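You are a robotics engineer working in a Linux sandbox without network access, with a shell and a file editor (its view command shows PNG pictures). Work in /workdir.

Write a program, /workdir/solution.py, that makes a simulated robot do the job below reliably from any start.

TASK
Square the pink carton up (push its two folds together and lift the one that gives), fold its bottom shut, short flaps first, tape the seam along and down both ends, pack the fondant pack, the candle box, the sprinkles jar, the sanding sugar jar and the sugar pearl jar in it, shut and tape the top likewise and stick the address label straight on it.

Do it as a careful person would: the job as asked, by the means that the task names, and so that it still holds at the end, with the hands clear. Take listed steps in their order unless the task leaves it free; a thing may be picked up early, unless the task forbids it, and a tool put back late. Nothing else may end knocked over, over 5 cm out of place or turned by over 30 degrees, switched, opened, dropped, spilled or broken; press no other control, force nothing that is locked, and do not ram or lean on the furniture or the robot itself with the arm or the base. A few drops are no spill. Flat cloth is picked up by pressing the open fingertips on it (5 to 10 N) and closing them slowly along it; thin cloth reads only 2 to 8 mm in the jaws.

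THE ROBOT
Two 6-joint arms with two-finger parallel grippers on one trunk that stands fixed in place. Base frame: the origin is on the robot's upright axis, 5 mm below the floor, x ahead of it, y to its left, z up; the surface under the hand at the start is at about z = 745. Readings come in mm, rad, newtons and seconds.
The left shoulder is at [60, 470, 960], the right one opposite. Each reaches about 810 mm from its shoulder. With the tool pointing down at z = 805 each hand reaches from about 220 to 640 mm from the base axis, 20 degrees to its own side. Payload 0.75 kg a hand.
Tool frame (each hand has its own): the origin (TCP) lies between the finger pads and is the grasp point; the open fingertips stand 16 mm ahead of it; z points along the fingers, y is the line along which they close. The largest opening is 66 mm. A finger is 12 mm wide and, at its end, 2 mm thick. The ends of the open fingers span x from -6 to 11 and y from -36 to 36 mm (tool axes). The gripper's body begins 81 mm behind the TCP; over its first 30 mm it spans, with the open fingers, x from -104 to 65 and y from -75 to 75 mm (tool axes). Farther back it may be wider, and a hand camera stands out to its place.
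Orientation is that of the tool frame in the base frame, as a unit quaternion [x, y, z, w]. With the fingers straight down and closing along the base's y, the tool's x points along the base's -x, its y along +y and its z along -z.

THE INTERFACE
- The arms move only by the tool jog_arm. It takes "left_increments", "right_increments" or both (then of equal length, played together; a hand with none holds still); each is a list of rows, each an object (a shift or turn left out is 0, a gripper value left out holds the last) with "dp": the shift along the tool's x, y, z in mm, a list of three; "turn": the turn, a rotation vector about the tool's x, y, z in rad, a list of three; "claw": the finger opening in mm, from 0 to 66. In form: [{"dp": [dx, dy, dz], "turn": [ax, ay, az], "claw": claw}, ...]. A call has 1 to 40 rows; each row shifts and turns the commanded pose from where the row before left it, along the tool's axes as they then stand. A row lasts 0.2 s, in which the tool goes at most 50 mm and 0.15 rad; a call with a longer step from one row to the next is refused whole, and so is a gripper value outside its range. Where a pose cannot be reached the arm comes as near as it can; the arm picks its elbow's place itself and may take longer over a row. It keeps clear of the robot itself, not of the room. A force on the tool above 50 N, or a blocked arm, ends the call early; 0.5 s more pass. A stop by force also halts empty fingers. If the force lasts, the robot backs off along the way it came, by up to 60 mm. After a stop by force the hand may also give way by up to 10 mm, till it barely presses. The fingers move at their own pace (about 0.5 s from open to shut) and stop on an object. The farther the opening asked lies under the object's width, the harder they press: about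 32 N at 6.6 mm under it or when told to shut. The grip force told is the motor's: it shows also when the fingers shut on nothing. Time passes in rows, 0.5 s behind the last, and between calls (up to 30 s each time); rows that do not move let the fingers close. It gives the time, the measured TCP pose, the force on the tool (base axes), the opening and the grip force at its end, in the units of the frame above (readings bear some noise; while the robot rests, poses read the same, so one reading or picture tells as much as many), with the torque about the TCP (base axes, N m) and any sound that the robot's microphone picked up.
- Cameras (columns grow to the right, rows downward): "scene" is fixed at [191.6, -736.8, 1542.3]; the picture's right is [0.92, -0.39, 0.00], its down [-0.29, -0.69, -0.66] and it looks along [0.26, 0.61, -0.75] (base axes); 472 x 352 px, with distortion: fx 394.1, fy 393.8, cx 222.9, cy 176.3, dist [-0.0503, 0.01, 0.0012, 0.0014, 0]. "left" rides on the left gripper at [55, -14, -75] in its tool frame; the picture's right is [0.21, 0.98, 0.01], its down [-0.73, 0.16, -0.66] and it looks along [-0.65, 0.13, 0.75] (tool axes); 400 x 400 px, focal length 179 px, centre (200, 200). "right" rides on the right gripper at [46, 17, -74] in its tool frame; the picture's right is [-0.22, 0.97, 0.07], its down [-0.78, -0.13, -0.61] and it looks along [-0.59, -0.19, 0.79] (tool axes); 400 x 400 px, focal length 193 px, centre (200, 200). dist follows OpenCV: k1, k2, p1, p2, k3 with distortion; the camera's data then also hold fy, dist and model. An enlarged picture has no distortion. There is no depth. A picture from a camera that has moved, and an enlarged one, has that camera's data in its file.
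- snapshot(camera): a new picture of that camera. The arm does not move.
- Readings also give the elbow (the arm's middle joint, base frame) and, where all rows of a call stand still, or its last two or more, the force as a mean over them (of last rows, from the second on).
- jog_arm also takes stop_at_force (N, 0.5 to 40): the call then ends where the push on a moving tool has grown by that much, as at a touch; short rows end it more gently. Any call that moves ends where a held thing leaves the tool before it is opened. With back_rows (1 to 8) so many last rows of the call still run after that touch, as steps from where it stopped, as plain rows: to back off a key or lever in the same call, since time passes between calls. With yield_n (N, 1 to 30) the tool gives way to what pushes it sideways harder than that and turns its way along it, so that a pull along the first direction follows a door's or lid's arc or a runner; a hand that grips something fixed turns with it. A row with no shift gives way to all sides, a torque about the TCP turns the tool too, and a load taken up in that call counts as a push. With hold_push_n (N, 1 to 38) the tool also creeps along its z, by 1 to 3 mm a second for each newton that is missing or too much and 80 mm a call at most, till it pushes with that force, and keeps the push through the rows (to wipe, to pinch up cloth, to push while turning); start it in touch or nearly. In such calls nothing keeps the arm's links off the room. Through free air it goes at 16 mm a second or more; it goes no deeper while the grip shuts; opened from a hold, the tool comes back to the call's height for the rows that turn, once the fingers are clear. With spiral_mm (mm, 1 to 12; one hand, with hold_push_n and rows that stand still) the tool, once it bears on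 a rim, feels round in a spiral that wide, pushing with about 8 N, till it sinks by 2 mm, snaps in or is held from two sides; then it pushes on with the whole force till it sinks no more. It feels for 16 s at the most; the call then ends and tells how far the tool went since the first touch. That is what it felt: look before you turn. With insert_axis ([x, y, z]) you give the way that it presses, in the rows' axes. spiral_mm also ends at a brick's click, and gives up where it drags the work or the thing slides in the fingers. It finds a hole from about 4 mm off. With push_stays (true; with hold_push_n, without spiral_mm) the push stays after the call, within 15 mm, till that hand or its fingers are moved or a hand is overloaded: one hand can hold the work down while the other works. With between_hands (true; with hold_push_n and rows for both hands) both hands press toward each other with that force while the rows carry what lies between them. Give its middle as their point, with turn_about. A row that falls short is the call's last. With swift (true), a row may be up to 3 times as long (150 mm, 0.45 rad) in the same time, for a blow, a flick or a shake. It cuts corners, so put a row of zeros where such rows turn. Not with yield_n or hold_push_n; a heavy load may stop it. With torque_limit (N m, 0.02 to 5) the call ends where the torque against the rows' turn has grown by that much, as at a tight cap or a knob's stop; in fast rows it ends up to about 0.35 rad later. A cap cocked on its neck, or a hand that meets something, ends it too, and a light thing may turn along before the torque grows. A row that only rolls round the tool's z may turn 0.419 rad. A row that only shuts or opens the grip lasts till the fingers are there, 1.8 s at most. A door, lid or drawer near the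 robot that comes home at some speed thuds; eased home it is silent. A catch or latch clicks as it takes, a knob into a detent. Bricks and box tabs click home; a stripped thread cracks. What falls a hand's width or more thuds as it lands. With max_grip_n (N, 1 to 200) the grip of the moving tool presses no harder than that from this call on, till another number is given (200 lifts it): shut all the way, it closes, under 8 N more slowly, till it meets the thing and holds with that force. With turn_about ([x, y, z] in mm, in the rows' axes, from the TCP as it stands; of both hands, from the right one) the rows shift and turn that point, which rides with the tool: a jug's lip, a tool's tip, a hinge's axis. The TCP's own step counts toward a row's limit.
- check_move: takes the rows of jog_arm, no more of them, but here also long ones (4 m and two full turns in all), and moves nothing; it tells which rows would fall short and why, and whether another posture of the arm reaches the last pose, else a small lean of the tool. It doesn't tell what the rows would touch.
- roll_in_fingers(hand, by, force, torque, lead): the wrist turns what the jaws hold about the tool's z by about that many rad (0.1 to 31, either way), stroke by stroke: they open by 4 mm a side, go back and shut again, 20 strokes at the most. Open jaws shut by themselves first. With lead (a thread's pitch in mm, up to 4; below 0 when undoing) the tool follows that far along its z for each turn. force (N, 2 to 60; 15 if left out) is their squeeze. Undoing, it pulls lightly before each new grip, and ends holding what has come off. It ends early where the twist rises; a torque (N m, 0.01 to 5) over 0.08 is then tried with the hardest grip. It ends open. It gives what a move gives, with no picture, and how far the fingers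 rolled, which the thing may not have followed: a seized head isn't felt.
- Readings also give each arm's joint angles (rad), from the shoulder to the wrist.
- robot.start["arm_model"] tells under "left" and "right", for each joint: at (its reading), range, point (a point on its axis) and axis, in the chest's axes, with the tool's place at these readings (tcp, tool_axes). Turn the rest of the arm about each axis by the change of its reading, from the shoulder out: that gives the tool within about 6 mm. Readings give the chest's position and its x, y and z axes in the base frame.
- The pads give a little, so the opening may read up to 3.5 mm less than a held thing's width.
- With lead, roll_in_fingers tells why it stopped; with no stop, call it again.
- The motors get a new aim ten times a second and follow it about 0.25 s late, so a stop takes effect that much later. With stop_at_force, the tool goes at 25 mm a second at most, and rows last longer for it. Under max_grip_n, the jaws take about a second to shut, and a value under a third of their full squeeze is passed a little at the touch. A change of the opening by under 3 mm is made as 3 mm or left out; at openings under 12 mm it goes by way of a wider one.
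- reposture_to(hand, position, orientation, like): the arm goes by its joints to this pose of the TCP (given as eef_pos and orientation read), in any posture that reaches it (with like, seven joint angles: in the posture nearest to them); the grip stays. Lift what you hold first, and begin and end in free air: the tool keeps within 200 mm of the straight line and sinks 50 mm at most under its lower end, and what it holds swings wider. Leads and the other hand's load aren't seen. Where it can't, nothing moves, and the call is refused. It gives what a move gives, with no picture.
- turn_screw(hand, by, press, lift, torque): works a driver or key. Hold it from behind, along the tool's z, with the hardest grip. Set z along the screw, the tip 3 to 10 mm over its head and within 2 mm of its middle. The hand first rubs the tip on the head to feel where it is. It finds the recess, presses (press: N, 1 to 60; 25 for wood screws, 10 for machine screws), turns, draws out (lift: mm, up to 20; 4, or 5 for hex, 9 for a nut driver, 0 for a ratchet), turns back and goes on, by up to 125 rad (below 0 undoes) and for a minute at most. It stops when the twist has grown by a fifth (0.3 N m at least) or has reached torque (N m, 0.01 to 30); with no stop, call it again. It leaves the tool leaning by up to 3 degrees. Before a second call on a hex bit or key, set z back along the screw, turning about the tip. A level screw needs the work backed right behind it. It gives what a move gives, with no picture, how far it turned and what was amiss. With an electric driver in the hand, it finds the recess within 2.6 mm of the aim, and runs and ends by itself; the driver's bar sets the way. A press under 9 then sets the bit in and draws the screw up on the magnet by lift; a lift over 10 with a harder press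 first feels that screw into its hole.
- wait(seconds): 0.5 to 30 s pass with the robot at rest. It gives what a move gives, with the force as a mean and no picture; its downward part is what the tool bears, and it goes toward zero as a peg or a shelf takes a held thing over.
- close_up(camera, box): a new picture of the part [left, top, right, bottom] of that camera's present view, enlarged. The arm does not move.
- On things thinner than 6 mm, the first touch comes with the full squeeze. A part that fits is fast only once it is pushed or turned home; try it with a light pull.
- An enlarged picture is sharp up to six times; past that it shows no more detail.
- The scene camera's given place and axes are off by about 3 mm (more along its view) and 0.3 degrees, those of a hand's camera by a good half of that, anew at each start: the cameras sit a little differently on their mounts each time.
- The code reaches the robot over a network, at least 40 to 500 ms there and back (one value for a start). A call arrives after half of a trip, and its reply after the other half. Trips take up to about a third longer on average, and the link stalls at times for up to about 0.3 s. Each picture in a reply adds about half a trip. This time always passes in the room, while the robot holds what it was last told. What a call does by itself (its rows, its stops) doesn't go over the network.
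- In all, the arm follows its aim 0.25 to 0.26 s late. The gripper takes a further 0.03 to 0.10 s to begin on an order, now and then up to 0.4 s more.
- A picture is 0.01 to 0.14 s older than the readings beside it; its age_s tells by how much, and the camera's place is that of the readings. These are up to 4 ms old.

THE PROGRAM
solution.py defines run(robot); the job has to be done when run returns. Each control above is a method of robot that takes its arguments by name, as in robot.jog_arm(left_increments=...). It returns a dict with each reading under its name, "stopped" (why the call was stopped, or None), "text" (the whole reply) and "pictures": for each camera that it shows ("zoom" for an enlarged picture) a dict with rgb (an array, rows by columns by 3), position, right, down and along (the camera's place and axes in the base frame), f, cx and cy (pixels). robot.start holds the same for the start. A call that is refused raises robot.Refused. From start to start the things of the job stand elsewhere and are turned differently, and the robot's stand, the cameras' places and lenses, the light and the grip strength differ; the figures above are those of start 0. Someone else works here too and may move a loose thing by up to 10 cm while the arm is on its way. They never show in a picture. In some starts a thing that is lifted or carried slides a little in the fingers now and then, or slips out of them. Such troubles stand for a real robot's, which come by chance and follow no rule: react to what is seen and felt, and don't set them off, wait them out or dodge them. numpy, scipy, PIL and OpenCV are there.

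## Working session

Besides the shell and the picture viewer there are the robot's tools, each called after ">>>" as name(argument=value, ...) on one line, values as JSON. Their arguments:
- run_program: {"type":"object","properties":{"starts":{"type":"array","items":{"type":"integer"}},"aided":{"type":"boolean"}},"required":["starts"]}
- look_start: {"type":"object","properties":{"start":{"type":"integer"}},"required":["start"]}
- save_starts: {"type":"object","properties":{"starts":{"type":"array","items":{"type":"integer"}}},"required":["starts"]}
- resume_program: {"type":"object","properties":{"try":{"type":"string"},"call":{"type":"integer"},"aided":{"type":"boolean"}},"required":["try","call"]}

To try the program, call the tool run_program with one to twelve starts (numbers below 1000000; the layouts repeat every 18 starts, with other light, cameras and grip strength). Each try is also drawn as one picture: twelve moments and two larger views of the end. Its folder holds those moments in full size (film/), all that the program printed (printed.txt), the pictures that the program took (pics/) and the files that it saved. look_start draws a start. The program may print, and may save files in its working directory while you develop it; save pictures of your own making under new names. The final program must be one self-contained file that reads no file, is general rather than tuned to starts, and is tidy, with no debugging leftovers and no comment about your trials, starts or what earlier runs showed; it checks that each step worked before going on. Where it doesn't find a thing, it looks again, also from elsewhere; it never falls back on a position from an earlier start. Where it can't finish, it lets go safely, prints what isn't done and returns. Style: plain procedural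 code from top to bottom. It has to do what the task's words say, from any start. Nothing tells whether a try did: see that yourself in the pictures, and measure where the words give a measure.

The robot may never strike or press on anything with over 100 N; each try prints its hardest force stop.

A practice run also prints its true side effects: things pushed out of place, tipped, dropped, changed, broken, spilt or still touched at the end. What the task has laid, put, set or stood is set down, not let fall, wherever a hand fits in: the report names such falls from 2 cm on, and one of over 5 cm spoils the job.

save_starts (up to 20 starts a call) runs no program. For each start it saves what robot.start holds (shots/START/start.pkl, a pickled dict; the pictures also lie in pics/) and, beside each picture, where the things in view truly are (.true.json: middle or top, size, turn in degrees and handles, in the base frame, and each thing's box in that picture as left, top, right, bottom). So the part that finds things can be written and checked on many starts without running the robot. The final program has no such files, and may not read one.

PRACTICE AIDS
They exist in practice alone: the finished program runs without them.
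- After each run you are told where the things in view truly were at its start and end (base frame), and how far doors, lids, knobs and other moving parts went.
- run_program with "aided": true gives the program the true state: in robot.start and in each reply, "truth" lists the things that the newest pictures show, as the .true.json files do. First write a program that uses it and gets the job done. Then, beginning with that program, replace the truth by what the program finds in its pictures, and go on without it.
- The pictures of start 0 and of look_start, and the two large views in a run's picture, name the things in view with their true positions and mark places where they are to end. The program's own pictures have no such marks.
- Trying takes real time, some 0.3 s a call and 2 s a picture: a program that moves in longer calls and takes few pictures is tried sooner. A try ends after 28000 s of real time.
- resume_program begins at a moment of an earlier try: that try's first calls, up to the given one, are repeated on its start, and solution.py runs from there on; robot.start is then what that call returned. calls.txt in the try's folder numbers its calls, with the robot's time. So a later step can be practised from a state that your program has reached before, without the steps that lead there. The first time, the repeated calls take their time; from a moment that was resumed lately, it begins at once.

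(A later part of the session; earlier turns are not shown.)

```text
truly, at the start (base frame, mm): pink carton middle [425.0, -63.0, 740.0], turned -88.0 degrees; fondant pack middle [375.0, 172.0, 755.0], turned -84.0 degrees; pink carton inside top [380.0, -64.0, 817.0], turned -88.0 degrees; candle box middle [498.0, 151.0, 751.0], turned 51.0 degrees; sprinkles jar middle [570.0, 39.0, 773.0], turned 97.0 degrees; sanding sugar jar middle [391.0, 340.0, 773.0], turned 51.0 degrees; sugar pearl jar middle [522.0, 279.0, 773.0], turned 36.0 degrees; address label middle [623.0, 199.0, 814.0], turned -99.0 degrees; pink carton front bottom flap middle [336.0, -66.0, 740.0], turned to 0.0 degrees (shut 90.0, open 0.0); pink carton left bottom flap middle [339.0, -31.0, 747.0], turned to 0.0 degrees (shut 90.0, open 0.0); pink carton back bottom flap middle [341.0, -216.0, 750.0], turned to 0.0 degrees (shut 90.0, open 0.0); pink carton left wall middle [423.0, -28.0, 747.0], turned to 2.0 degrees (shut 90.0, open 0.0); pink carton back wall middle [430.0, -213.0, 750.0], turned to 178.0 degrees (shut 90.0, open 0.0); pink carton left top flap middle [508.0, -25.0, 747.0], turned to 0.0 degrees (shut 90.0, open 0.0); pink carton front top flap middle [513.0, -60.0, 740.0], turned to 0.0 degrees (shut 90.0, open 0.0); pink carton back top flap middle [519.0, -210.0, 750.0], turned to 0.0 degrees (shut 90.0, open 0.0)
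truly, at the end (base frame, mm): pink carton middle [425.0, -63.0, 740.0], turned -88.0 degrees; fondant pack middle [375.0, 172.0, 755.0], turned -84.0 degrees; pink carton inside top [380.0, -64.0, 817.0], turned -88.0 degrees; candle box middle [498.0, 151.0, 751.0], turned 51.0 degrees; sprinkles jar middle [570.0, 39.0, 773.0], turned 97.0 degrees; sanding sugar jar middle [391.0, 340.0, 773.0], turned 51.0 degrees; sugar pearl jar middle [522.0, 279.0, 773.0], turned 36.0 degrees; address label middle [623.0, 199.0, 814.0], turned -99.0 degrees; pink carton left bottom flap middle [339.0, -31.0, 747.0], turned to 0.0 degrees (shut 90.0, open 0.0); pink carton left wall middle [423.0, -28.0, 747.0], turned to 2.0 degrees (shut 90.0, open 0.0); pink carton right bottom flap middle [346.0, -251.0, 743.0], turned to -0.0 degrees (shut 90.0, open 0.0); pink carton back bottom flap middle [341.0, -216.0, 750.0], turned to 0.0 degrees (shut 90.0, open 0.0); pink carton front bottom flap middle [336.0, -66.0, 740.0], turned to 0.0 degrees (shut 90.0, open 0.0); pink carton left top flap middle [508.0, -25.0, 747.0], turned to 0.0 degrees (shut 90.0, open 0.0); pink carton back wall middle [430.0, -213.0, 750.0], turned to 178.0 degrees (shut 90.0, open 0.0); pink carton front top flap middle [513.0, -60.0, 740.0], turned to 0.0 degrees (shut 90.0, open 0.0)
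truly, parts that move: pink carton front bottom flap turns from 90 (shut) to 0 (open) degrees: 0 at the start, 0 to 0 on the way, 0 at the end; pink carton left bottom flap turns from 90 (shut) to 0 (open) degrees: 0 at the start, 0 to 0 on the way, 0 at the end; pink carton back bottom flap turns from 90 (shut) to 0 (open) degrees: 0 at the start, 0 to 0 on the way, 0 at the end; pink carton left wall turns from 90 (shut) to 0 (open) degrees: 2 at the start, 2 to 2 on the way, 2 at the end; pink carton back wall turns from 90 (shut) to 0 (open) degrees: 178 at the start, 178 to 178 on the way, 178 at the end; pink carton left top flap turns from 90 (shut) to 0 (open) degrees: 0 at the start, 0 to 0 on the way, 0 at the end; pink carton front top flap turns from 90 (shut) to 0 (open) degrees: 0 at the start, 0 to 0 on the way, 0 at the end; pink carton back top flap turns from 90 (shut) to 0 (open) degrees: 0 at the start, 0 to 0 on the way, 0 at the end

start 172: the program ran to its end; ended at 84 s after 45 calls; force stops 0; side effects: none; picture: runs/182_start172/film.png
truly, at the start (base frame, mm): pink carton middle [330.0, -201.0, 743.0], turned -78.0 degrees; fondant pack middle [323.0, 197.0, 757.0], turned 49.0 degrees; pink carton inside top [287.0, -211.0, 819.0], turned -78.0 degrees; candle box middle [306.0, 61.0, 753.0], turned -154.0 degrees; sprinkles jar middle [407.0, -33.0, 778.0], turned 4.0 degrees; sanding sugar jar middle [307.0, -49.0, 778.0], turned -102.0 degrees; sugar pearl jar middle [388.0, 42.0, 778.0], turned 39.0 degrees; address label middle [443.0, 152.0, 816.0], turned -95.0 degrees; pink carton back wall middle [362.0, -348.0, 752.0], turned to 178.0 degrees (shut 90.0, open 0.0); pink carton back top flap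 middle [449.0, -329.0, 752.0], turned to 0.0 degrees (shut 90.0, open 0.0); pink carton back bottom flap middle [275.0, -367.0, 752.0], turned to 0.0 degrees (shut 90.0, open 0.0); pink carton right wall middle [370.0, -382.0, 745.0], turned to 2.0 degrees (shut 90.0, open 0.0); pink carton left wall middle [323.0, -167.0, 749.0], turned to 2.0 degrees (shut 90.0, open 0.0); pink carton front top flap middle [417.0, -182.0, 743.0], turned to 0.0 degrees (shut 90.0, open 0.0); pink carton front bottom flap middle [243.0, -220.0, 743.0], turned to 0.0 degrees (shut 90.0, open 0.0); pink carton right top flap middle [453.0, -364.0, 745.0], turned to -0.0 degrees (shut 90.0, open 0.0)
truly, at the end (base frame, mm): fondant pack middle [323.0, 197.0, 757.0], turned 49.0 degrees; pink carton inside top [287.0, -211.0, 819.0], turned -78.0 degrees; candle box middle [306.0, 61.0, 753.0], turned -154.0 degrees; sprinkles jar middle [407.0, -33.0, 778.0], turned 4.0 degrees; sanding sugar jar middle [307.0, -49.0, 778.0], turned -102.0 degrees; sugar pearl jar middle [388.0, 42.0, 778.0], turned 39.0 degrees; address label middle [443.0, 152.0, 816.0], turned -95.0 degrees; label feeder middle [469.0, 150.0, 778.0], turned -95.0 degrees; pink carton back bottom flap middle [275.0, -367.0, 752.0], turned to 0.0 degrees (shut 90.0, open 0.0); pink carton right bottom flap middle [287.0, -400.0, 745.0], turned to -0.0 degrees (shut 90.0, open 0.0); pink carton back wall middle [362.0, -348.0, 752.0], turned to 178.0 degrees (shut 90.0, open 0.0); pink carton right wall middle [370.0, -382.0, 745.0], turned to 2.0 degrees (shut 90.0, open 0.0); pink carton front bottom flap middle [243.0, -220.0, 743.0], turned to 0.0 degrees (shut 90.0, open 0.0); pink carton back top flap middle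 [449.0, -329.0, 752.0], turned to 0.0 degrees (shut 90.0, open 0.0); pink carton right top flap middle [453.0, -364.0, 745.0], turned to -0.0 degrees (shut 90.0, open 0.0); pink carton left bottom flap middle [240.0, -185.0, 749.0], turned to 0.0 degrees (shut 90.0, open 0.0)
truly, parts that move: pink carton back wall turns from 90 (shut) to 0 (open) degrees: 178 at the start, 178 to 178 on the way, 178 at the end; pink carton back top flap turns from 90 (shut) to 0 (open) degrees: 0 at the start, 0 to 0 on the way, 0 at the end; pink carton back bottom flap turns from 90 (shut) to 0 (open) degrees: 0 at the start, 0 to 0 on the way, 0 at the end; pink carton right wall turns from 90 (shut) to 0 (open) degrees: 2 at the start, 2 to 2 on the way, 2 at the end; pink carton left wall turns from 90 (shut) to 0 (open) degrees: 2 at the start, 2 to 2 on the way, 2 at the end; pink carton front top flap turns from 90 (shut) to 0 (open) degrees: 0 at the start, 0 to 0 on the way, 0 at the end; pink carton front bottom flap turns from 90 (shut) to 0 (open) degrees: 0 at the start, 0 to 0 on the way, 0 at the end; pink carton right top flap turns from 90 (shut) to 0 (open) degrees: -0 at the start, -0 to -0 on the way, -0 at the end

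start 173: the program ran to its end; ended at 69 s after 45 calls; force stops 0; side effects: none; picture: runs/182_start173/film.png
truly, at the start (base frame, mm): pink carton middle [394.0, -224.0, 737.0], turned -74.0 degrees; fondant pack middle [418.0, 166.0, 751.0], turned -23.0 degrees; pink carton inside top [351.0, -237.0, 813.0], turned -74.0 degrees; candle box middle [319.0, -23.0, 747.0], turned -115.0 degrees; sprinkles jar middle [515.0, -63.0, 767.0], turned 27.0 degrees; sanding sugar jar middle [628.0, -69.0, 767.0], turned 148.0 degrees; sugar pearl jar middle [419.0, -7.0, 767.0], turned 147.0 degrees; address label middle [549.0, 86.0, 810.0], turned -110.0 degrees; pink carton back wall middle [435.0, -369.0, 746.0], turned to 178.0 degrees (shut 90.0, open 0.0); pink carton back top flap middle [520.0, -344.0, 746.0], turned to 0.0 degrees (shut 90.0, open 0.0); pink carton right wall middle [445.0, -402.0, 739.0], turned to 2.0 degrees (shut 90.0, open 0.0); pink carton back bottom flap middle [350.0, -393.0, 746.0], turned to 0.0 degrees (shut 90.0, open 0.0); pink carton right bottom flap middle [363.0, -426.0, 739.0], turned to -0.0 degrees (shut 90.0, open 0.0); pink carton front top flap middle [479.0, -200.0, 737.0], turned to 0.0 degrees (shut 90.0, open 0.0); pink carton left wall middle [384.0, -191.0, 743.0], turned to 2.0 degrees (shut 90.0, open 0.0); label feeder middle [574.0, 78.0, 772.0], turned -110.0 degrees
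truly, at the end (base frame, mm): pink carton middle [394.0, -224.0, 737.0], turned -74.0 degrees; fondant pack middle [418.0, 166.0, 751.0], turned -23.0 degrees; pink carton inside top [351.0, -237.0, 813.0], turned -74.0 degrees; candle box middle [319.0, -23.0, 747.0], turned -115.0 degrees; sprinkles jar middle [515.0, -63.0, 767.0], turned 27.0 degrees; sanding sugar jar middle [628.0, -69.0, 767.0], turned 148.0 degrees; sugar pearl jar middle [419.0, -7.0, 767.0], turned 147.0 degrees; address label middle [549.0, 86.0, 810.0], turned -110.0 degrees; pink carton back bottom flap middle [350.0, -393.0, 746.0], turned to 0.0 degrees (shut 90.0, open 0.0); pink carton right bottom flap middle [363.0, -426.0, 739.0], turned to -0.0 degrees (shut 90.0, open 0.0); pink carton front bottom flap middle [308.0, -249.0, 737.0], turned to 0.0 degrees (shut 90.0, open 0.0); pink carton back wall middle [435.0, -369.0, 746.0], turned to 178.0 degrees (shut 90.0, open 0.0); pink carton left bottom flap middle [302.0, -214.0, 743.0], turned to 0.0 degrees (shut 90.0, open 0.0); pink carton right wall middle [445.0, -402.0, 739.0], turned to 2.0 degrees (shut 90.0, open 0.0); label feeder middle [574.0, 78.0, 772.0], turned -110.0 degrees; pink carton left wall middle [384.0, -191.0, 743.0], turned to 2.0 degrees (shut 90.0, open 0.0)
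truly, parts that move: pink carton back wall turns from 90 (shut) to 0 (open) degrees: 178 at the start, 178 to 178 on the way, 178 at the end; pink carton back top flap turns from 90 (shut) to 0 (open) degrees: 0 at the start, 0 to 0 on the way, 0 at the end; pink carton right wall turns from 90 (shut) to 0 (open) degrees: 2 at the start, 2 to 2 on the way, 2 at the end; pink carton back bottom flap turns from 90 (shut) to 0 (open) degrees: 0 at the start, 0 to 0 on the way, 0 at the end; pink carton right bottom flap turns from 90 (shut) to 0 (open) degrees: -0 at the start, -0 to -0 on the way, -0 at the end; pink carton front top flap turns from 90 (shut) to 0 (open) degrees: 0 at the start, 0 to 0 on the way, 0 at the end; pink carton left wall turns from 90 (shut) to 0 (open) degrees: 2 at the start, 2 to 2 on the way, 2 at the end; pink carton left bottom flap turns from 90 (shut) to 0 (open) degrees: 0 at the start, 0 to 0 on the way, 0 at the end

start 174: the program ran to its end; ended at 85 s after 45 calls; force stops 0; side effects: none; picture: runs/182_start174/film.png
truly, at the start (base frame, mm): fondant pack middle [287.0, 55.0, 759.0], turned -98.0 degrees; pink carton inside top [417.0, -257.0, 821.0], turned 12.0 degrees; candle box middle [417.0, 138.0, 754.0], turned 78.0 degrees; sprinkles jar middle [345.0, 232.0, 776.0], turned -41.0 degrees; sanding sugar jar middle [465.0, 9.0, 776.0], turned -91.0 degrees; sugar pearl jar middle [488.0, 251.0, 776.0], turned 85.0 degrees; address label middle [573.0, 36.0, 817.0], turned -93.0 degrees; pink carton left wall middle [373.0, -221.0, 750.0], turned to 2.0 degrees (shut 90.0, open 0.0); pink carton left bottom flap middle [391.0, -304.0, 750.0], turned to 0.0 degrees (shut 90.0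, open 0.0); pink carton left top flap middle [356.0, -138.0, 750.0], turned to 0.0 degrees (shut 90.0, open 0.0); pink carton front bottom flap middle [426.0, -301.0, 744.0], turned to 0.0 degrees (shut 90.0, open 0.0); pink carton front top flap middle [389.0, -127.0, 744.0], turned to 0.0 degrees (shut 90.0, open 0.0); pink carton back wall middle [554.0, -183.0, 753.0], turned to 178.0 degrees (shut 90.0, open 0.0); pink carton back bottom flap middle [572.0, -270.0, 753.0], turned to 0.0 degrees (shut 90.0, open 0.0); pink carton back top flap middle [536.0, -96.0, 753.0], turned to 0.0 degrees (shut 90.0, open 0.0); label feeder middle [599.0, 35.0, 780.0], turned -93.0 degrees
truly, at the end (base frame, mm): pink carton middle [407.0, -214.0, 744.0], turned 12.0 degrees; fondant pack middle [287.0, 55.0, 759.0], turned -98.0 degrees; pink carton inside top [417.0, -257.0, 821.0], turned 12.0 degrees; candle box middle [417.0, 138.0, 754.0], turned 78.0 degrees; sprinkles jar middle [345.0, 232.0, 776.0], turned -41.0 degrees; sanding sugar jar middle [465.0, 9.0, 776.0], turned -91.0 degrees; sugar pearl jar middle [488.0, 251.0, 776.0], turned 85.0 degrees; address label middle [573.0, 36.0, 817.0], turned -93.0 degrees; pink carton left bottom flap middle [391.0, -304.0, 750.0], turned to 0.0 degrees (shut 90.0, open 0.0); pink carton front bottom flap middle [426.0, -301.0, 744.0], turned to 0.0 degrees (shut 90.0, open 0.0); pink carton left wall middle [373.0, -221.0, 750.0], turned to 2.0 degrees (shut 90.0, open 0.0); label feeder middle [599.0, 35.0, 780.0], turned -93.0 degrees; pink carton left top flap middle [356.0, -138.0, 750.0], turned to 0.0 degrees (shut 90.0, open 0.0); pink carton front top flap middle [389.0, -127.0, 744.0], turned to 0.0 degrees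 (shut 90.0, open 0.0); pink carton back top flap middle [536.0, -96.0, 753.0], turned to 0.0 degrees (shut 90.0, open 0.0); pink carton back bottom flap middle [572.0, -270.0, 753.0], turned to 0.0 degrees (shut 90.0, open 0.0)
truly, parts that move: pink carton left wall turns from 90 (shut) to 0 (open) degrees: 2 at the start, 2 to 2 on the way, 2 at the end; pink carton left bottom flap turns from 90 (shut) to 0 (open) degrees: 0 at the start, 0 to 0 on the way, 0 at the end; pink carton left top flap turns from 90 (shut) to 0 (open) degrees: 0 at the start, 0 to 0 on the way, 0 at the end; pink carton front bottom flap turns from 90 (shut) to 0 (open) degrees: 0 at the start, 0 to 0 on the way, 0 at the end; pink carton front top flap turns from 90 (shut) to 0 (open) degrees: 0 at the start, 0 to 0 on the way, 0 at the end; pink carton back wall turns from 90 (shut) to 0 (open) degrees: 178 at the start, 178 to 178 on the way, 178 at the end; pink carton back bottom flap turns from 90 (shut) to 0 (open) degrees: 0 at the start, 0 to 0 on the way, 0 at the end; pink carton back top flap turns from 90 (shut) to 0 (open) degrees: 0 at the start, 0 to 0 on the way, 0 at the end

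start 175: the program ran to its end; ended at 86 s after 45 calls; force stops 0; side effects: none; picture: runs/182_start175/film.png
truly, at the start (base frame, mm): fondant pack middle [323.0, 158.0, 751.0], turned 14.0 degrees; pink carton inside top [478.0, -229.0, 813.0], turned -85.0 degrees; candle box middle [331.0, -73.0, 748.0], turned 103.0 degrees; sprinkles jar middle [430.0, -16.0, 772.0], turned -144.0 degrees; sanding sugar jar middle [472.0, 183.0, 772.0], turned 99.0 degrees; sugar pearl jar middle [385.0, 69.0, 772.0], turned -135.0 degrees; address label middle [540.0, 48.0, 810.0], turned -82.0 degrees; pink carton left bottom flap middle [435.0, -197.0, 743.0], turned to 0.0 degrees (shut 90.0, open 0.0); pink carton front bottom flap middle [434.0, -232.0, 737.0], turned to 0.0 degrees (shut 90.0, open 0.0); pink carton left wall middle [520.0, -190.0, 743.0], turned to 2.0 degrees (shut 90.0, open 0.0); pink carton back bottom flap middle [446.0, -382.0, 746.0], turned to 0.0 degrees (shut 90.0, open 0.0); label feeder middle [566.0, 52.0, 772.0], turned -82.0 degrees; pink carton left top flap middle [604.0, -183.0, 743.0], turned to 0.0 degrees (shut 90.0, open 0.0); pink carton right bottom flap middle [453.0, -417.0, 739.0], turned to -0.0 degrees (shut 90.0, open 0.0); pink carton back wall middle [535.0, -375.0, 746.0], turned to 178.0 degrees (shut 90.0, open 0.0); pink carton front top flap middle [611.0, -218.0, 737.0], turned to 0.0 degrees (shut 90.0, open 0.0)
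truly, at the end (base frame, mm): fondant pack middle [323.0, 158.0, 751.0], turned 14.0 degrees; pink carton inside top [478.0, -229.0, 813.0], turned -85.0 degrees; candle box middle [331.0, -73.0, 748.0], turned 103.0 degrees; sprinkles jar middle [430.0, -16.0, 772.0], turned -144.0 degrees; sanding sugar jar middle [472.0, 183.0, 772.0], turned 99.0 degrees; sugar pearl jar middle [385.0, 69.0, 772.0], turned -135.0 degrees; address label middle [540.0, 48.0, 810.0], turned -82.0 degrees; pink carton back bottom flap middle [446.0, -382.0, 746.0], turned to 0.0 degrees (shut 90.0, open 0.0); label feeder middle [566.0, 52.0, 772.0], turned -82.0 degrees; pink carton right bottom flap middle [453.0, -417.0, 739.0], turned to -0.0 degrees (shut 90.0, open 0.0); pink carton front bottom flap middle [434.0, -232.0, 737.0], turned to 0.0 degrees (shut 90.0, open 0.0); pink carton left bottom flap middle [435.0, -197.0, 743.0], turned to 0.0 degrees (shut 90.0, open 0.0); pink carton back wall middle [535.0, -375.0, 746.0], turned to 178.0 degrees (shut 90.0, open 0.0); pink carton right wall middle [538.0, -410.0, 739.0], turned to 2.0 degrees (shut 90.0, open 0.0); pink carton left wall middle [520.0, -190.0, 743.0], turned to 2.0 degrees (shut 90.0, open 0.0)
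truly, parts that move: pink carton left bottom flap turns from 90 (shut) to 0 (open) degrees: 0 at the start, 0 to 0 on the way, 0 at the end; pink carton front bottom flap turns from 90 (shut) to 0 (open) degrees: 0 at the start, 0 to 0 on the way, 0 at the end; pink carton left wall turns from 90 (shut) to 0 (open) degrees: 2 at the start, 2 to 2 on the way, 2 at the end; pink carton back bottom flap turns from 90 (shut) to 0 (open) degrees: 0 at the start, 0 to 0 on the way, 0 at the end; pink carton left top flap turns from 90 (shut) to 0 (open) degrees: 0 at the start, 0 to 0 on the way, 0 at the end; pink carton right bottom flap turns from 90 (shut) to 0 (open) degrees: -0 at the start, -0 to -0 on the way, -0 at the end; pink carton back wall turns from 90 (shut) to 0 (open) degrees: 178 at the start, 178 to 178 on the way, 178 at the end; pink carton front top flap turns from 90 (shut) to 0 (open) degrees: 0 at the start, 0 to 0 on the way, 0 at the end

start 176: the program ran to its end; ended at 68 s after 45 calls; force stops 0; side effects: none; picture: runs/182_start176/film.png
truly, at the start (base frame, mm): pink carton middle [473.0, -90.0, 732.0], turned -79.0 degrees; fondant pack middle [280.0, 221.0, 746.0], turned -92.0 degrees; pink carton inside top [429.0, -98.0, 809.0], turned -79.0 degrees; candle box middle [330.0, 49.0, 742.0], turned -164.0 degrees; sprinkles jar middle [558.0, 77.0, 764.0], turned 86.0 degrees; sanding sugar jar middle [363.0, 173.0, 764.0], turned -157.0 degrees; sugar pearl jar middle [389.0, 277.0, 764.0], turned -97.0 degrees; address label middle [533.0, 176.0, 806.0], turned -84.0 degrees; pink carton left bottom flap middle [383.0, -71.0, 739.0], turned to 0.0 degrees (shut 90.0, open 0.0); pink carton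 front bottom flap middle [385.0, -106.0, 732.0], turned to 0.0 degrees (shut 90.0, open 0.0); pink carton left wall middle [466.0, -56.0, 739.0], turned to 2.0 degrees (shut 90.0, open 0.0); pink carton back bottom flap middle [413.0, -254.0, 742.0], turned to 0.0 degrees (shut 90.0, open 0.0); label feeder middle [558.0, 179.0, 768.0], turned -84.0 degrees; pink carton left top flap middle [550.0, -40.0, 739.0], turned to 0.0 degrees (shut 90.0, open 0.0); pink carton back wall middle [500.0, -237.0, 742.0], turned to 178.0 degrees (shut 90.0, open 0.0); pink carton front top flap middle [560.0, -74.0, 732.0], turned to 0.0 degrees (shut 90.0, open 0.0)
truly, at the end (base frame, mm): pink carton middle [473.0, -90.0, 732.0], turned -79.0 degrees; fondant pack middle [280.0, 221.0, 746.0], turned -92.0 degrees; pink carton inside top [429.0, -98.0, 809.0], turned -79.0 degrees; candle box middle [330.0, 49.0, 742.0], turned -164.0 degrees; sprinkles jar middle [558.0, 77.0, 764.0], turned 86.0 degrees; sanding sugar jar middle [363.0, 173.0, 764.0], turned -157.0 degrees; sugar pearl jar middle [389.0, 277.0, 764.0], turned -97.0 degrees; address label middle [533.0, 176.0, 806.0], turned -84.0 degrees; label feeder middle [558.0, 179.0, 768.0], turned -84.0 degrees; pink carton left bottom flap middle [383.0, -71.0, 739.0], turned to 0.0 degrees (shut 90.0, open 0.0); pink carton back bottom flap middle [413.0, -254.0, 742.0], turned to 0.0 degrees (shut 90.0, open 0.0); pink carton left wall middle [466.0, -56.0, 739.0], turned to 2.0 degrees (shut 90.0, open 0.0); pink carton front bottom flap middle [385.0, -106.0, 732.0], turned to 0.0 degrees (shut 90.0, open 0.0); pink carton left top flap middle [550.0, -40.0, 739.0], turned to 0.0 degrees (shut 90.0, open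 0.0); pink carton back wall middle [500.0, -237.0, 742.0], turned to 178.0 degrees (shut 90.0, open 0.0); pink carton front top flap middle [560.0, -74.0, 732.0], turned to 0.0 degrees (shut 90.0, open 0.0)
truly, parts that move: pink carton left bottom flap turns from 90 (shut) to 0 (open) degrees: 0 at the start, 0 to 0 on the way, 0 at the end; pink carton front bottom flap turns from 90 (shut) to 0 (open) degrees: 0 at the start, 0 to 0 on the way, 0 at the end; pink carton left wall turns from 90 (shut) to 0 (open) degrees: 2 at the start, 2 to 2 on the way, 2 at the end; pink carton back bottom flap turns from 90 (shut) to 0 (open) degrees: 0 at the start, 0 to 0 on the way, 0 at the end; pink carton left top flap turns from 90 (shut) to 0 (open) degrees: 0 at the start, 0 to 0 on the way, 0 at the end; pink carton back wall turns from 90 (shut) to 0 (open) degrees: 178 at the start, 178 to 178 on the way, 178 at the end; pink carton front top flap turns from 90 (shut) to 0 (open) degrees: 0 at the start, 0 to 0 on the way, 0 at the end; pink carton back top flap turns from 90 (shut) to 0 (open) degrees: 0 at the start, 0 to 0 on the way, 0 at the end

start 177: the program ran to its end; ended at 83 s after 46 calls; force stops 0; side effects: none; picture: runs/182_start177/film.png
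truly, at the start (base frame, mm): fondant pack middle [389.0, 227.0, 749.0], turned 123.0 degrees; pink carton inside top [442.0, -212.0, 811.0], turned -107.0 degrees; candle box middle [366.0, 110.0, 744.0], turned 145.0 degrees; sprinkles jar middle [599.0, 181.0, 768.0], turned -33.0 degrees; sanding sugar jar middle [572.0, -87.0, 768.0], turned 169.0 degrees; sugar pearl jar middle [514.0, -96.0, 768.0], turned -19.0 degrees; address label middle [595.0, 52.0, 807.0], turned -94.0 degrees; pink carton front bottom flap middle [400.0, -199.0, 734.0], turned to 0.0 degrees (shut 90.0, open 0.0); pink carton back bottom flap middle [356.0, -342.0, 743.0], turned to 0.0 degrees (shut 90.0, open 0.0); pink carton left bottom flap middle [413.0, -166.0, 741.0], turned to 0.0 degrees (shut 90.0, open 0.0); pink carton back wall middle [441.0, -368.0, 743.0], turned to 178.0 degrees (shut 90.0, open 0.0); pink carton left wall middle [495.0, -191.0, 741.0], turned to 2.0 degrees (shut 90.0, open 0.0); pink carton left top flap middle [576.0, -216.0, 741.0], turned to 0.0 degrees (shut 90.0, open 0.0); pink carton front top flap middle [570.0, -250.0, 734.0], turned to 0.0 degrees (shut 90.0, open 0.0); pink carton back top flap middle [526.0, -394.0, 743.0], turned to 0.0 degrees (shut 90.0, open 0.0)
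truly, at the end (base frame, mm): fondant pack middle [389.0, 227.0, 749.0], turned 123.0 degrees; pink carton inside top [442.0, -212.0, 811.0], turned -107.0 degrees; candle box middle [366.0, 110.0, 744.0], turned 145.0 degrees; sprinkles jar middle [599.0, 181.0, 768.0], turned -33.0 degrees; sanding sugar jar middle [572.0, -87.0, 768.0], turned 169.0 degrees; sugar pearl jar middle [514.0, -96.0, 768.0], turned -19.0 degrees; address label middle [595.0, 52.0, 807.0], turned -94.0 degrees; pink carton back bottom flap middle [356.0, -342.0, 743.0], turned to 0.0 degrees (shut 90.0, open 0.0); pink carton back wall middle [441.0, -368.0, 743.0], turned to 178.0 degrees (shut 90.0, open 0.0); pink carton front bottom flap middle [400.0, -199.0, 734.0], turned to 0.0 degrees (shut 90.0, open 0.0); pink carton back top flap middle [526.0, -394.0, 743.0], turned to 0.0 degrees (shut 90.0, open 0.0); pink carton left bottom flap middle [413.0, -166.0, 741.0], turned to 0.0 degrees (shut 90.0, open 0.0); label feeder middle [621.0, 50.0, 770.0], turned -94.0 degrees; pink carton left wall middle [495.0, -191.0, 741.0], turned to 2.0 degrees (shut 90.0, open 0.0); blue tape gun middle [472.0, -618.0, 761.0], turned 24.0 degrees
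truly, parts that move: pink carton front bottom flap turns from 90 (shut) to 0 (open) degrees: 0 at the start, 0 to 0 on the way, 0 at the end; pink carton back bottom flap turns from 90 (shut) to 0 (open) degrees: 0 at the start, 0 to 0 on the way, 0 at the end; pink carton left bottom flap turns from 90 (shut) to 0 (open) degrees: 0 at the start, 0 to 0 on the way, 0 at the end; pink carton back wall turns from 90 (shut) to 0 (open) degrees: 178 at the start, 178 to 178 on the way, 178 at the end; pink carton left wall turns from 90 (shut) to 0 (open) degrees: 2 at the start, 2 to 2 on the way, 2 at the end; pink carton left top flap turns from 90 (shut) to 0 (open) degrees: 0 at the start, 0 to 0 on the way, 0 at the end; pink carton front top flap turns from 90 (shut) to 0 (open) degrees: 0 at the start, 0 to 0 on the way, 0 at the end; pink carton back top flap turns from 90 (shut) to 0 (open) degrees: 0 at the start, 0 to 0 on the way, 0 at the end

start 178: the program ran to its end; ended at 89 s after 45 calls; force stops 0; side effects: none; picture: runs/182_start178/film.png
truly, at the start (base frame, mm): pink carton middle [411.0, -195.0, 749.0], turned -95.0 degrees; fondant pack middle [431.0, 40.0, 764.0], turned -167.0 degrees; pink carton inside top [367.0, -191.0, 826.0], turned -95.0 degrees; candle box middle [553.0, 25.0, 759.0], turned 20.0 degrees; sprinkles jar middle [324.0, 0.0, 781.0], turned 46.0 degrees; sanding sugar jar middle [340.0, 153.0, 781.0], turned -125.0 degrees; sugar pearl jar middle [424.0, 273.0, 781.0], turned -120.0 degrees; address label middle [548.0, 162.0, 822.0], turned -95.0 degrees; pink carton left bottom flap middle [330.0, -152.0, 755.0], turned to 0.0 degrees (shut 90.0, open 0.0); pink carton front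 bottom flap middle [323.0, -187.0, 749.0], turned to 0.0 degrees (shut 90.0, open 0.0); pink carton left wall middle [414.0, -160.0, 755.0], turned to 2.0 degrees (shut 90.0, open 0.0); label feeder middle [574.0, 160.0, 785.0], turned -95.0 degrees; pink carton back bottom flap middle [309.0, -336.0, 758.0], turned to 0.0 degrees (shut 90.0, open 0.0); pink carton left top flap middle [499.0, -167.0, 755.0], turned to 0.0 degrees (shut 90.0, open 0.0); pink carton front top flap middle [500.0, -203.0, 749.0], turned to 0.0 degrees (shut 90.0, open 0.0); pink carton back wall middle [398.0, -344.0, 758.0], turned to 178.0 degrees (shut 90.0, open 0.0)
truly, at the end (base frame, mm): pink carton middle [411.0, -195.0, 749.0], turned -95.0 degrees; fondant pack middle [431.0, 40.0, 764.0], turned -167.0 degrees; pink carton inside top [367.0, -191.0, 826.0], turned -95.0 degrees; candle box middle [553.0, 25.0, 759.0], turned 20.0 degrees; sprinkles jar middle [324.0, 0.0, 781.0], turned 46.0 degrees; sanding sugar jar middle [340.0, 153.0, 781.0], turned -125.0 degrees; sugar pearl jar middle [424.0, 273.0, 781.0], turned -120.0 degrees; address label middle [548.0, 162.0, 822.0], turned -95.0 degrees; pink carton back bottom flap middle [309.0, -336.0, 758.0], turned to 0.0 degrees (shut 90.0, open 0.0); pink carton right bottom flap middle [310.0, -371.0, 751.0], turned to -0.0 degrees (shut 90.0, open 0.0); pink carton back wall middle [398.0, -344.0, 758.0], turned to 178.0 degrees (shut 90.0, open 0.0); pink carton right wall middle [395.0, -379.0, 751.0], turned to 2.0 degrees (shut 90.0, open 0.0); label feeder middle [574.0, 160.0, 785.0], turned -95.0 degrees; pink carton front bottom flap middle [323.0, -187.0, 749.0], turned to 0.0 degrees (shut 90.0, open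 0.0); pink carton right top flap middle [479.0, -387.0, 751.0], turned to -0.0 degrees (shut 90.0, open 0.0); pink carton back top flap middle [486.0, -352.0, 758.0], turned to 0.0 degrees (shut 90.0, open 0.0)
truly, parts that move: pink carton left bottom flap turns from 90 (shut) to 0 (open) degrees: 0 at the start, 0 to 0 on the way, 0 at the end; pink carton front bottom flap turns from 90 (shut) to 0 (open) degrees: 0 at the start, 0 to 0 on the way, 0 at the end; pink carton left wall turns from 90 (shut) to 0 (open) degrees: 2 at the start, 2 to 2 on the way, 2 at the end; pink carton back bottom flap turns from 90 (shut) to 0 (open) degrees: 0 at the start, 0 to 0 on the way, 0 at the end; pink carton left top flap turns from 90 (shut) to 0 (open) degrees: 0 at the start, 0 to 0 on the way, 0 at the end; pink carton front top flap turns from 90 (shut) to 0 (open) degrees: 0 at the start, 0 to 0 on the way, 0 at the end; pink carton back wall turns from 90 (shut) to 0 (open) degrees: 178 at the start, 178 to 178 on the way, 178 at the end; pink carton right bottom flap turns from 90 (shut) to 0 (open) degrees: -0 at the start, -0 to -0 on the way, -0 at the end

start 179: the program ran to its end; ended at 70 s after 46 calls; force stops 0; side effects: none; picture: runs/182_start179/film.png
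truly, at the start (base frame, mm): pink carton middle [375.0, -167.0, 735.0], turned -69.0 degrees; fondant pack middle [277.0, 55.0, 749.0], turned -88.0 degrees; pink carton inside top [333.0, -182.0, 812.0], turned -69.0 degrees; candle box middle [285.0, 232.0, 746.0], turned 36.0 degrees; sprinkles jar middle [388.0, 297.0, 767.0], turned -170.0 degrees; sanding sugar jar middle [401.0, 43.0, 767.0], turned 103.0 degrees; sugar pearl jar middle [505.0, 5.0, 767.0], turned -114.0 degrees; address label middle [545.0, 165.0, 808.0], turned -98.0 degrees; pink carton left wall middle [363.0, -134.0, 742.0], turned to 2.0 degrees (shut 90.0, open 0.0); pink carton left bottom flap middle [283.0, -164.0, 742.0], turned to 0.0 degrees (shut 90.0, open 0.0); pink carton front bottom flap middle [292.0, -198.0, 735.0], turned to 0.0 degrees (shut 90.0, open 0.0); pink carton back wall middle [428.0, -307.0, 744.0], turned to 178.0 degrees (shut 90.0, open 0.0); label feeder middle [570.0, 161.0, 771.0], turned -98.0 degrees; pink carton back bottom flap middle [345.0, -338.0, 744.0], turned to 0.0 degrees (shut 90.0, open 0.0); pink carton left top flap middle [442.0, -104.0, 742.0], turned to 0.0 degrees (shut 90.0, open 0.0); pink carton front top flap middle [458.0, -135.0, 735.0], turned to 0.0 degrees (shut 90.0, open 0.0)
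truly, at the end (base frame, mm): pink carton middle [375.0, -167.0, 735.0], turned -69.0 degrees; fondant pack middle [277.0, 55.0, 749.0], turned -88.0 degrees; pink carton inside top [333.0, -182.0, 812.0], turned -69.0 degrees; candle box middle [285.0, 232.0, 746.0], turned 36.0 degrees; sprinkles jar middle [388.0, 297.0, 767.0], turned -170.0 degrees; sanding sugar jar middle [401.0, 43.0, 767.0], turned 103.0 degrees; sugar pearl jar middle [505.0, 5.0, 767.0], turned -114.0 degrees; address label middle [545.0, 165.0, 808.0], turned -98.0 degrees; pink carton back bottom flap middle [345.0, -338.0, 744.0], turned to 0.0 degrees (shut 90.0, open 0.0); pink carton back wall middle [428.0, -307.0, 744.0], turned to 178.0 degrees (shut 90.0, open 0.0); label feeder middle [570.0, 161.0, 771.0], turned -98.0 degrees; pink carton front bottom flap middle [292.0, -198.0, 735.0], turned to 0.0 degrees (shut 90.0, open 0.0); pink carton left bottom flap middle [283.0, -164.0, 742.0], turned to 0.0 degrees (shut 90.0, open 0.0); pink carton left top flap middle [442.0, -104.0, 742.0], turned to 0.0 degrees (shut 90.0, open 0.0); pink carton left wall middle [363.0, -134.0, 742.0], turned to 2.0 degrees (shut 90.0, open 0.0); pink carton back top flap middle [511.0, -276.0, 744.0], turned to 0.0 degrees (shut 90.0, open 0.0)
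truly, parts that move: pink carton left wall turns from 90 (shut) to 0 (open) degrees: 2 at the start, 2 to 2 on the way, 2 at the end; pink carton left bottom flap turns from 90 (shut) to 0 (open) degrees: 0 at the start, 0 to 0 on the way, 0 at the end; pink carton front bottom flap turns from 90 (shut) to 0 (open) degrees: 0 at the start, 0 to 0 on the way, 0 at the end; pink carton back wall turns from 90 (shut) to 0 (open) degrees: 178 at the start, 178 to 178 on the way, 178 at the end; pink carton back bottom flap turns from 90 (shut) to 0 (open) degrees: 0 at the start, 0 to 0 on the way, 0 at the end; pink carton left top flap turns from 90 (shut) to 0 (open) degrees: 0 at the start, 0 to 0 on the way, 0 at the end; pink carton front top flap turns from 90 (shut) to 0 (open) degrees: 0 at the start, 0 to 0 on the way, 0 at the end; pink carton back top flap turns from 90 (shut) to 0 (open) degrees: 0 at the start, 0 to 0 on the way, 0 at the end
```

```bash
cd /workdir && grep -h -E "END|RETRY" runs/182_*/log.txt | cut -c1-200 | sort | uniq -c
```

```text
     12 RETRY s_survey ValueError('max() iterable argument is empty') gauge true_carton
```

>>> run_program(starts=[167,185,203,171,172,173,174,175,176,177,178,179], aided=true)

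```text
start 167: the program ran to its end; ended at 1262 s after 708 calls; force stops 0; side effects: none; picture: runs/183_start167/film.png
truly, at the start (base frame, mm): fondant pack middle [351.0, 80.0, 756.0], turned 67.0 degrees; pink carton inside top [488.0, -233.0, 820.0], turned -129.0 degrees; candle box middle [327.0, -70.0, 753.0], turned -95.0 degrees; sprinkles jar middle [473.0, -67.0, 778.0], turned -144.0 degrees; sanding sugar jar middle [361.0, 177.0, 778.0], turned -167.0 degrees; sugar pearl jar middle [435.0, 39.0, 778.0], turned 125.0 degrees; address label middle [580.0, -49.0, 817.0], turned -101.0 degrees; label feeder middle [606.0, -54.0, 779.0], turned -101.0 degrees; pink carton left bottom flap middle [479.0, -180.0, 750.0], turned to 0.0 degrees (shut 90.0, open 0.0); pink carton front bottom flap middle [454.0, -205.0, 743.0], turned to 0.0 degrees (shut 90.0, open 0.0); pink carton back bottom flap middle [359.0, -322.0, 752.0], turned to 0.0 degrees (shut 90.0, open 0.0); pink carton right bottom flap middle [340.0, -352.0, 746.0], turned to -0.0 degrees (shut 90.0, open 0.0); pink carton back wall middle [428.0, -378.0, 752.0], turned to 178.0 degrees (shut 90.0, open 0.0); pink carton left wall middle [545.0, -234.0, 750.0], turned to 2.0 degrees (shut 90.0, open 0.0); pink carton right wall middle [406.0, -405.0, 746.0], turned to 2.0 degrees (shut 90.0, open 0.0); pink carton back top flap middle [498.0, -434.0, 752.0], turned to 0.0 degrees (shut 90.0, open 0.0)
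truly, at the end (base frame, mm): pink carton middle [395.0, -244.0, 794.0], turned 163.0 degrees; address label middle [425.0, -169.0, 846.0], turned -106.0 degrees; pink carton front top flap middle [406.0, -207.0, 844.0], turned to 90.2 degrees (shut 90.0, open 0.0); pink carton right top flap middle [348.0, -150.0, 841.0], turned to 90.0 degrees (shut 90.0, open 0.0); pink carton back top flap middle [432.0, -135.0, 844.0], turned to 90.3 degrees (shut 90.0, open 0.0); pink carton back wall middle [443.0, -98.0, 794.0], turned to 88.7 degrees (shut 90.0, open 0.0); pink carton right wall middle [312.0, -138.0, 794.0], turned to 91.3 degrees (shut 90.0, open 0.0); pink carton left top flap middle [490.0, -192.0, 841.0], turned to 90.0 degrees (shut 90.0, open 0.0); pink carton left wall middle [526.0, -204.0, 794.0], turned to 91.3 degrees (shut 90.0, open 0.0); label feeder middle [606.0, -54.0, 779.0], turned -101.0 degrees; blue tape gun middle [474.0, -622.0, 771.0], turned -19.0 degrees
truly, parts that move: pink carton left bottom flap turns from 90 (shut) to 0 (open) degrees: 0 at the start, -1.6 to 105.6 on the way, 89.7 at the end; pink carton front bottom flap turns from 90 (shut) to 0 (open) degrees: 0 at the start, -1.3 to 90.3 on the way, 90 at the end; pink carton back bottom flap turns from 90 (shut) to 0 (open) degrees: 0 at the start, 0 to 90.3 on the way, 90 at the end; pink carton right bottom flap turns from 90 (shut) to 0 (open) degrees: -0 at the start, -0 to 157.4 on the way, 89.7 at the end; pink carton back wall turns from 90 (shut) to 0 (open) degrees: 178 at the start, 45 to 178 on the way, 88.7 at the end; pink carton left wall turns from 90 (shut) to 0 (open) degrees: 2 at the start, 2 to 135 on the way, 91.3 at the end; pink carton right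 wall turns from 90 (shut) to 0 (open) degrees: 2 at the start, 2 to 135 on the way, 91.3 at the end; pink carton back top flap turns from 90 (shut) to 0 (open) degrees: 0 at the start, -109.3 to 90.3 on the way, 90.3 at the end

start 185: the program ran to its end; ended at 1408 s after 647 calls; force stops 0; side effects: none; picture: runs/183_start185/film.png
truly, at the start (base frame, mm): fondant pack middle [351.0, 80.0, 756.0], turned 67.0 degrees; pink carton inside top [488.0, -233.0, 820.0], turned -129.0 degrees; candle box middle [327.0, -70.0, 753.0], turned -95.0 degrees; sprinkles jar middle [473.0, -67.0, 778.0], turned -144.0 degrees; sanding sugar jar middle [361.0, 177.0, 778.0], turned -167.0 degrees; sugar pearl jar middle [435.0, 39.0, 778.0], turned 125.0 degrees; address label middle [580.0, -49.0, 817.0], turned -101.0 degrees; pink carton back bottom flap middle [359.0, -322.0, 752.0], turned to 0.0 degrees (shut 90.0, open 0.0); pink carton right bottom flap middle [340.0, -352.0, 746.0], turned to -0.0 degrees (shut 90.0, open 0.0); pink carton front bottom flap middle [454.0, -205.0, 743.0], turned to 0.0 degrees (shut 90.0, open 0.0); pink carton left bottom flap middle [479.0, -180.0, 750.0], turned to 0.0 degrees (shut 90.0, open 0.0); pink carton back wall middle [428.0, -378.0, 752.0], turned to 178.0 degrees (shut 90.0, open 0.0); pink carton right wall middle [406.0, -405.0, 746.0], turned to 2.0 degrees (shut 90.0, open 0.0); pink carton left wall middle [545.0, -234.0, 750.0], turned to 2.0 degrees (shut 90.0, open 0.0); label feeder middle [606.0, -54.0, 779.0], turned -101.0 degrees; pink carton back top flap middle [498.0, -434.0, 752.0], turned to 0.0 degrees (shut 90.0, open 0.0)
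truly, at the end (base frame, mm): pink carton middle [399.0, -241.0, 794.0], turned 164.0 degrees; address label middle [427.0, -166.0, 846.0], turned -105.0 degrees; pink carton front top flap middle [409.0, -205.0, 844.0], turned to 90.3 degrees (shut 90.0, open 0.0); pink carton right top flap middle [350.0, -148.0, 841.0], turned to 90.0 degrees (shut 90.0, open 0.0); pink carton back top flap middle [433.0, -131.0, 844.0], turned to 90.3 degrees (shut 90.0, open 0.0); pink carton back wall middle [444.0, -94.0, 794.0], turned to 89.1 degrees (shut 90.0, open 0.0); pink carton right wall middle [314.0, -137.0, 794.0], turned to 90.9 degrees (shut 90.0, open 0.0); pink carton left top flap middle [492.0, -187.0, 841.0], turned to 90.0 degrees (shut 90.0, open 0.0); pink carton left wall middle [529.0, -199.0, 794.0], turned to 90.9 degrees (shut 90.0, open 0.0); label feeder middle [606.0, -54.0, 779.0], turned -101.0 degrees; blue tape gun middle [463.0, -621.0, 771.0], turned -21.0 degrees
truly, parts that move: pink carton back bottom flap turns from 90 (shut) to 0 (open) degrees: 0 at the start, -0.3 to 90.3 on the way, 90 at the end; pink carton right bottom flap turns from 90 (shut) to 0 (open) degrees: -0 at the start, -0 to 155.4 on the way, 89.7 at the end; pink carton front bottom flap turns from 90 (shut) to 0 (open) degrees: 0 at the start, -1.4 to 90.3 on the way, 90 at the end; pink carton left bottom flap turns from 90 (shut) to 0 (open) degrees: 0 at the start, -0.7 to 104.6 on the way, 89.7 at the end; pink carton back wall turns from 90 (shut) to 0 (open) degrees: 178 at the start, 45 to 178 on the way, 89.1 at the end; pink carton right wall turns from 90 (shut) to 0 (open) degrees: 2 at the start, 2 to 135 on the way, 90.9 at the end; pink carton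 left wall turns from 90 (shut) to 0 (open) degrees: 2 at the start, 2 to 135 on the way, 90.9 at the end; pink carton back top flap turns from 90 (shut) to 0 (open) degrees: 0 at the start, -109.1 to 90.3 on the way, 90.3 at the end

start 203: the program ran to its end; ended at 1197 s after 641 calls; force stops 0; side effects: none; picture: runs/183_start203/film.png
truly, at the start (base frame, mm): fondant pack middle [351.0, 80.0, 756.0], turned 67.0 degrees; pink carton inside top [488.0, -233.0, 820.0], turned -129.0 degrees; candle box middle [327.0, -70.0, 753.0], turned -95.0 degrees; sprinkles jar middle [473.0, -67.0, 778.0], turned -144.0 degrees; sanding sugar jar middle [361.0, 177.0, 778.0], turned -167.0 degrees; sugar pearl jar middle [435.0, 39.0, 778.0], turned 125.0 degrees; address label middle [580.0, -49.0, 817.0], turned -101.0 degrees; pink carton back wall middle [428.0, -378.0, 752.0], turned to 178.0 degrees (shut 90.0, open 0.0); pink carton back bottom flap middle [359.0, -322.0, 752.0], turned to 0.0 degrees (shut 90.0, open 0.0); pink carton right wall middle [406.0, -405.0, 746.0], turned to 2.0 degrees (shut 90.0, open 0.0); pink carton back top flap middle [498.0, -434.0, 752.0], turned to 0.0 degrees (shut 90.0, open 0.0); pink carton right bottom flap middle [340.0, -352.0, 746.0], turned to -0.0 degrees (shut 90.0, open 0.0); pink carton right top flap middle [472.0, -458.0, 746.0], turned to -0.0 degrees (shut 90.0, open 0.0); pink carton left wall middle [545.0, -234.0, 750.0], turned to 2.0 degrees (shut 90.0, open 0.0); pink carton front bottom flap middle [454.0, -205.0, 743.0], turned to 0.0 degrees (shut 90.0, open 0.0); pink carton front top flap middle [592.0, -317.0, 743.0], turned to 0.0 degrees (shut 90.0, open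 0.0)
truly, at the end (base frame, mm): pink carton middle [393.0, -226.0, 794.0], turned 167.0 degrees; address label middle [421.0, -157.0, 846.0], turned -102.0 degrees; pink carton front top flap middle [401.0, -189.0, 844.0], turned to 90.2 degrees (shut 90.0, open 0.0); pink carton back top flap middle [424.0, -115.0, 844.0], turned to 90.3 degrees (shut 90.0, open 0.0); pink carton right top flap middle [340.0, -137.0, 841.0], turned to 90.0 degrees (shut 90.0, open 0.0); pink carton back wall middle [432.0, -77.0, 794.0], turned to 87.7 degrees (shut 90.0, open 0.0); pink carton right wall middle [303.0, -127.0, 794.0], turned to 92.3 degrees (shut 90.0, open 0.0); pink carton left top flap middle [485.0, -166.0, 841.0], turned to 90.0 degrees (shut 90.0, open 0.0); pink carton left wall middle [522.0, -176.0, 794.0], turned to 92.3 degrees (shut 90.0, open 0.0); label feeder middle [606.0, -54.0, 779.0], turned -101.0 degrees; blue tape gun middle [462.0, -620.0, 771.0], turned -23.0 degrees
truly, parts that move: pink carton back wall turns from 90 (shut) to 0 (open) degrees: 178 at the start, 45 to 178 on the way, 87.7 at the end; pink carton back bottom flap turns from 90 (shut) to 0 (open) degrees: 0 at the start, 0 to 90.3 on the way, 90 at the end; pink carton right wall turns from 90 (shut) to 0 (open) degrees: 2 at the start, 2 to 135 on the way, 92.3 at the end; pink carton back top flap turns from 90 (shut) to 0 (open) degrees: 0 at the start, -109.8 to 90.3 on the way, 90.3 at the end; pink carton right bottom flap turns from 90 (shut) to 0 (open) degrees: -0 at the start, -0 to 155.7 on the way, 89.7 at the end; pink carton right top flap turns from 90 (shut) to 0 (open) degrees: -0 at the start, -101.5 to 103.7 on the way, 90 at the end; pink carton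 left wall turns from 90 (shut) to 0 (open) degrees: 2 at the start, 2 to 135 on the way, 92.3 at the end; pink carton front bottom flap turns from 90 (shut) to 0 (open) degrees: 0 at the start, -1.4 to 90.3 on the way, 90 at the end

start 171: the program ran to its end; ended at 1426 s after 766 calls; force stops 0; side effects: none; picture: runs/183_start171/film.png
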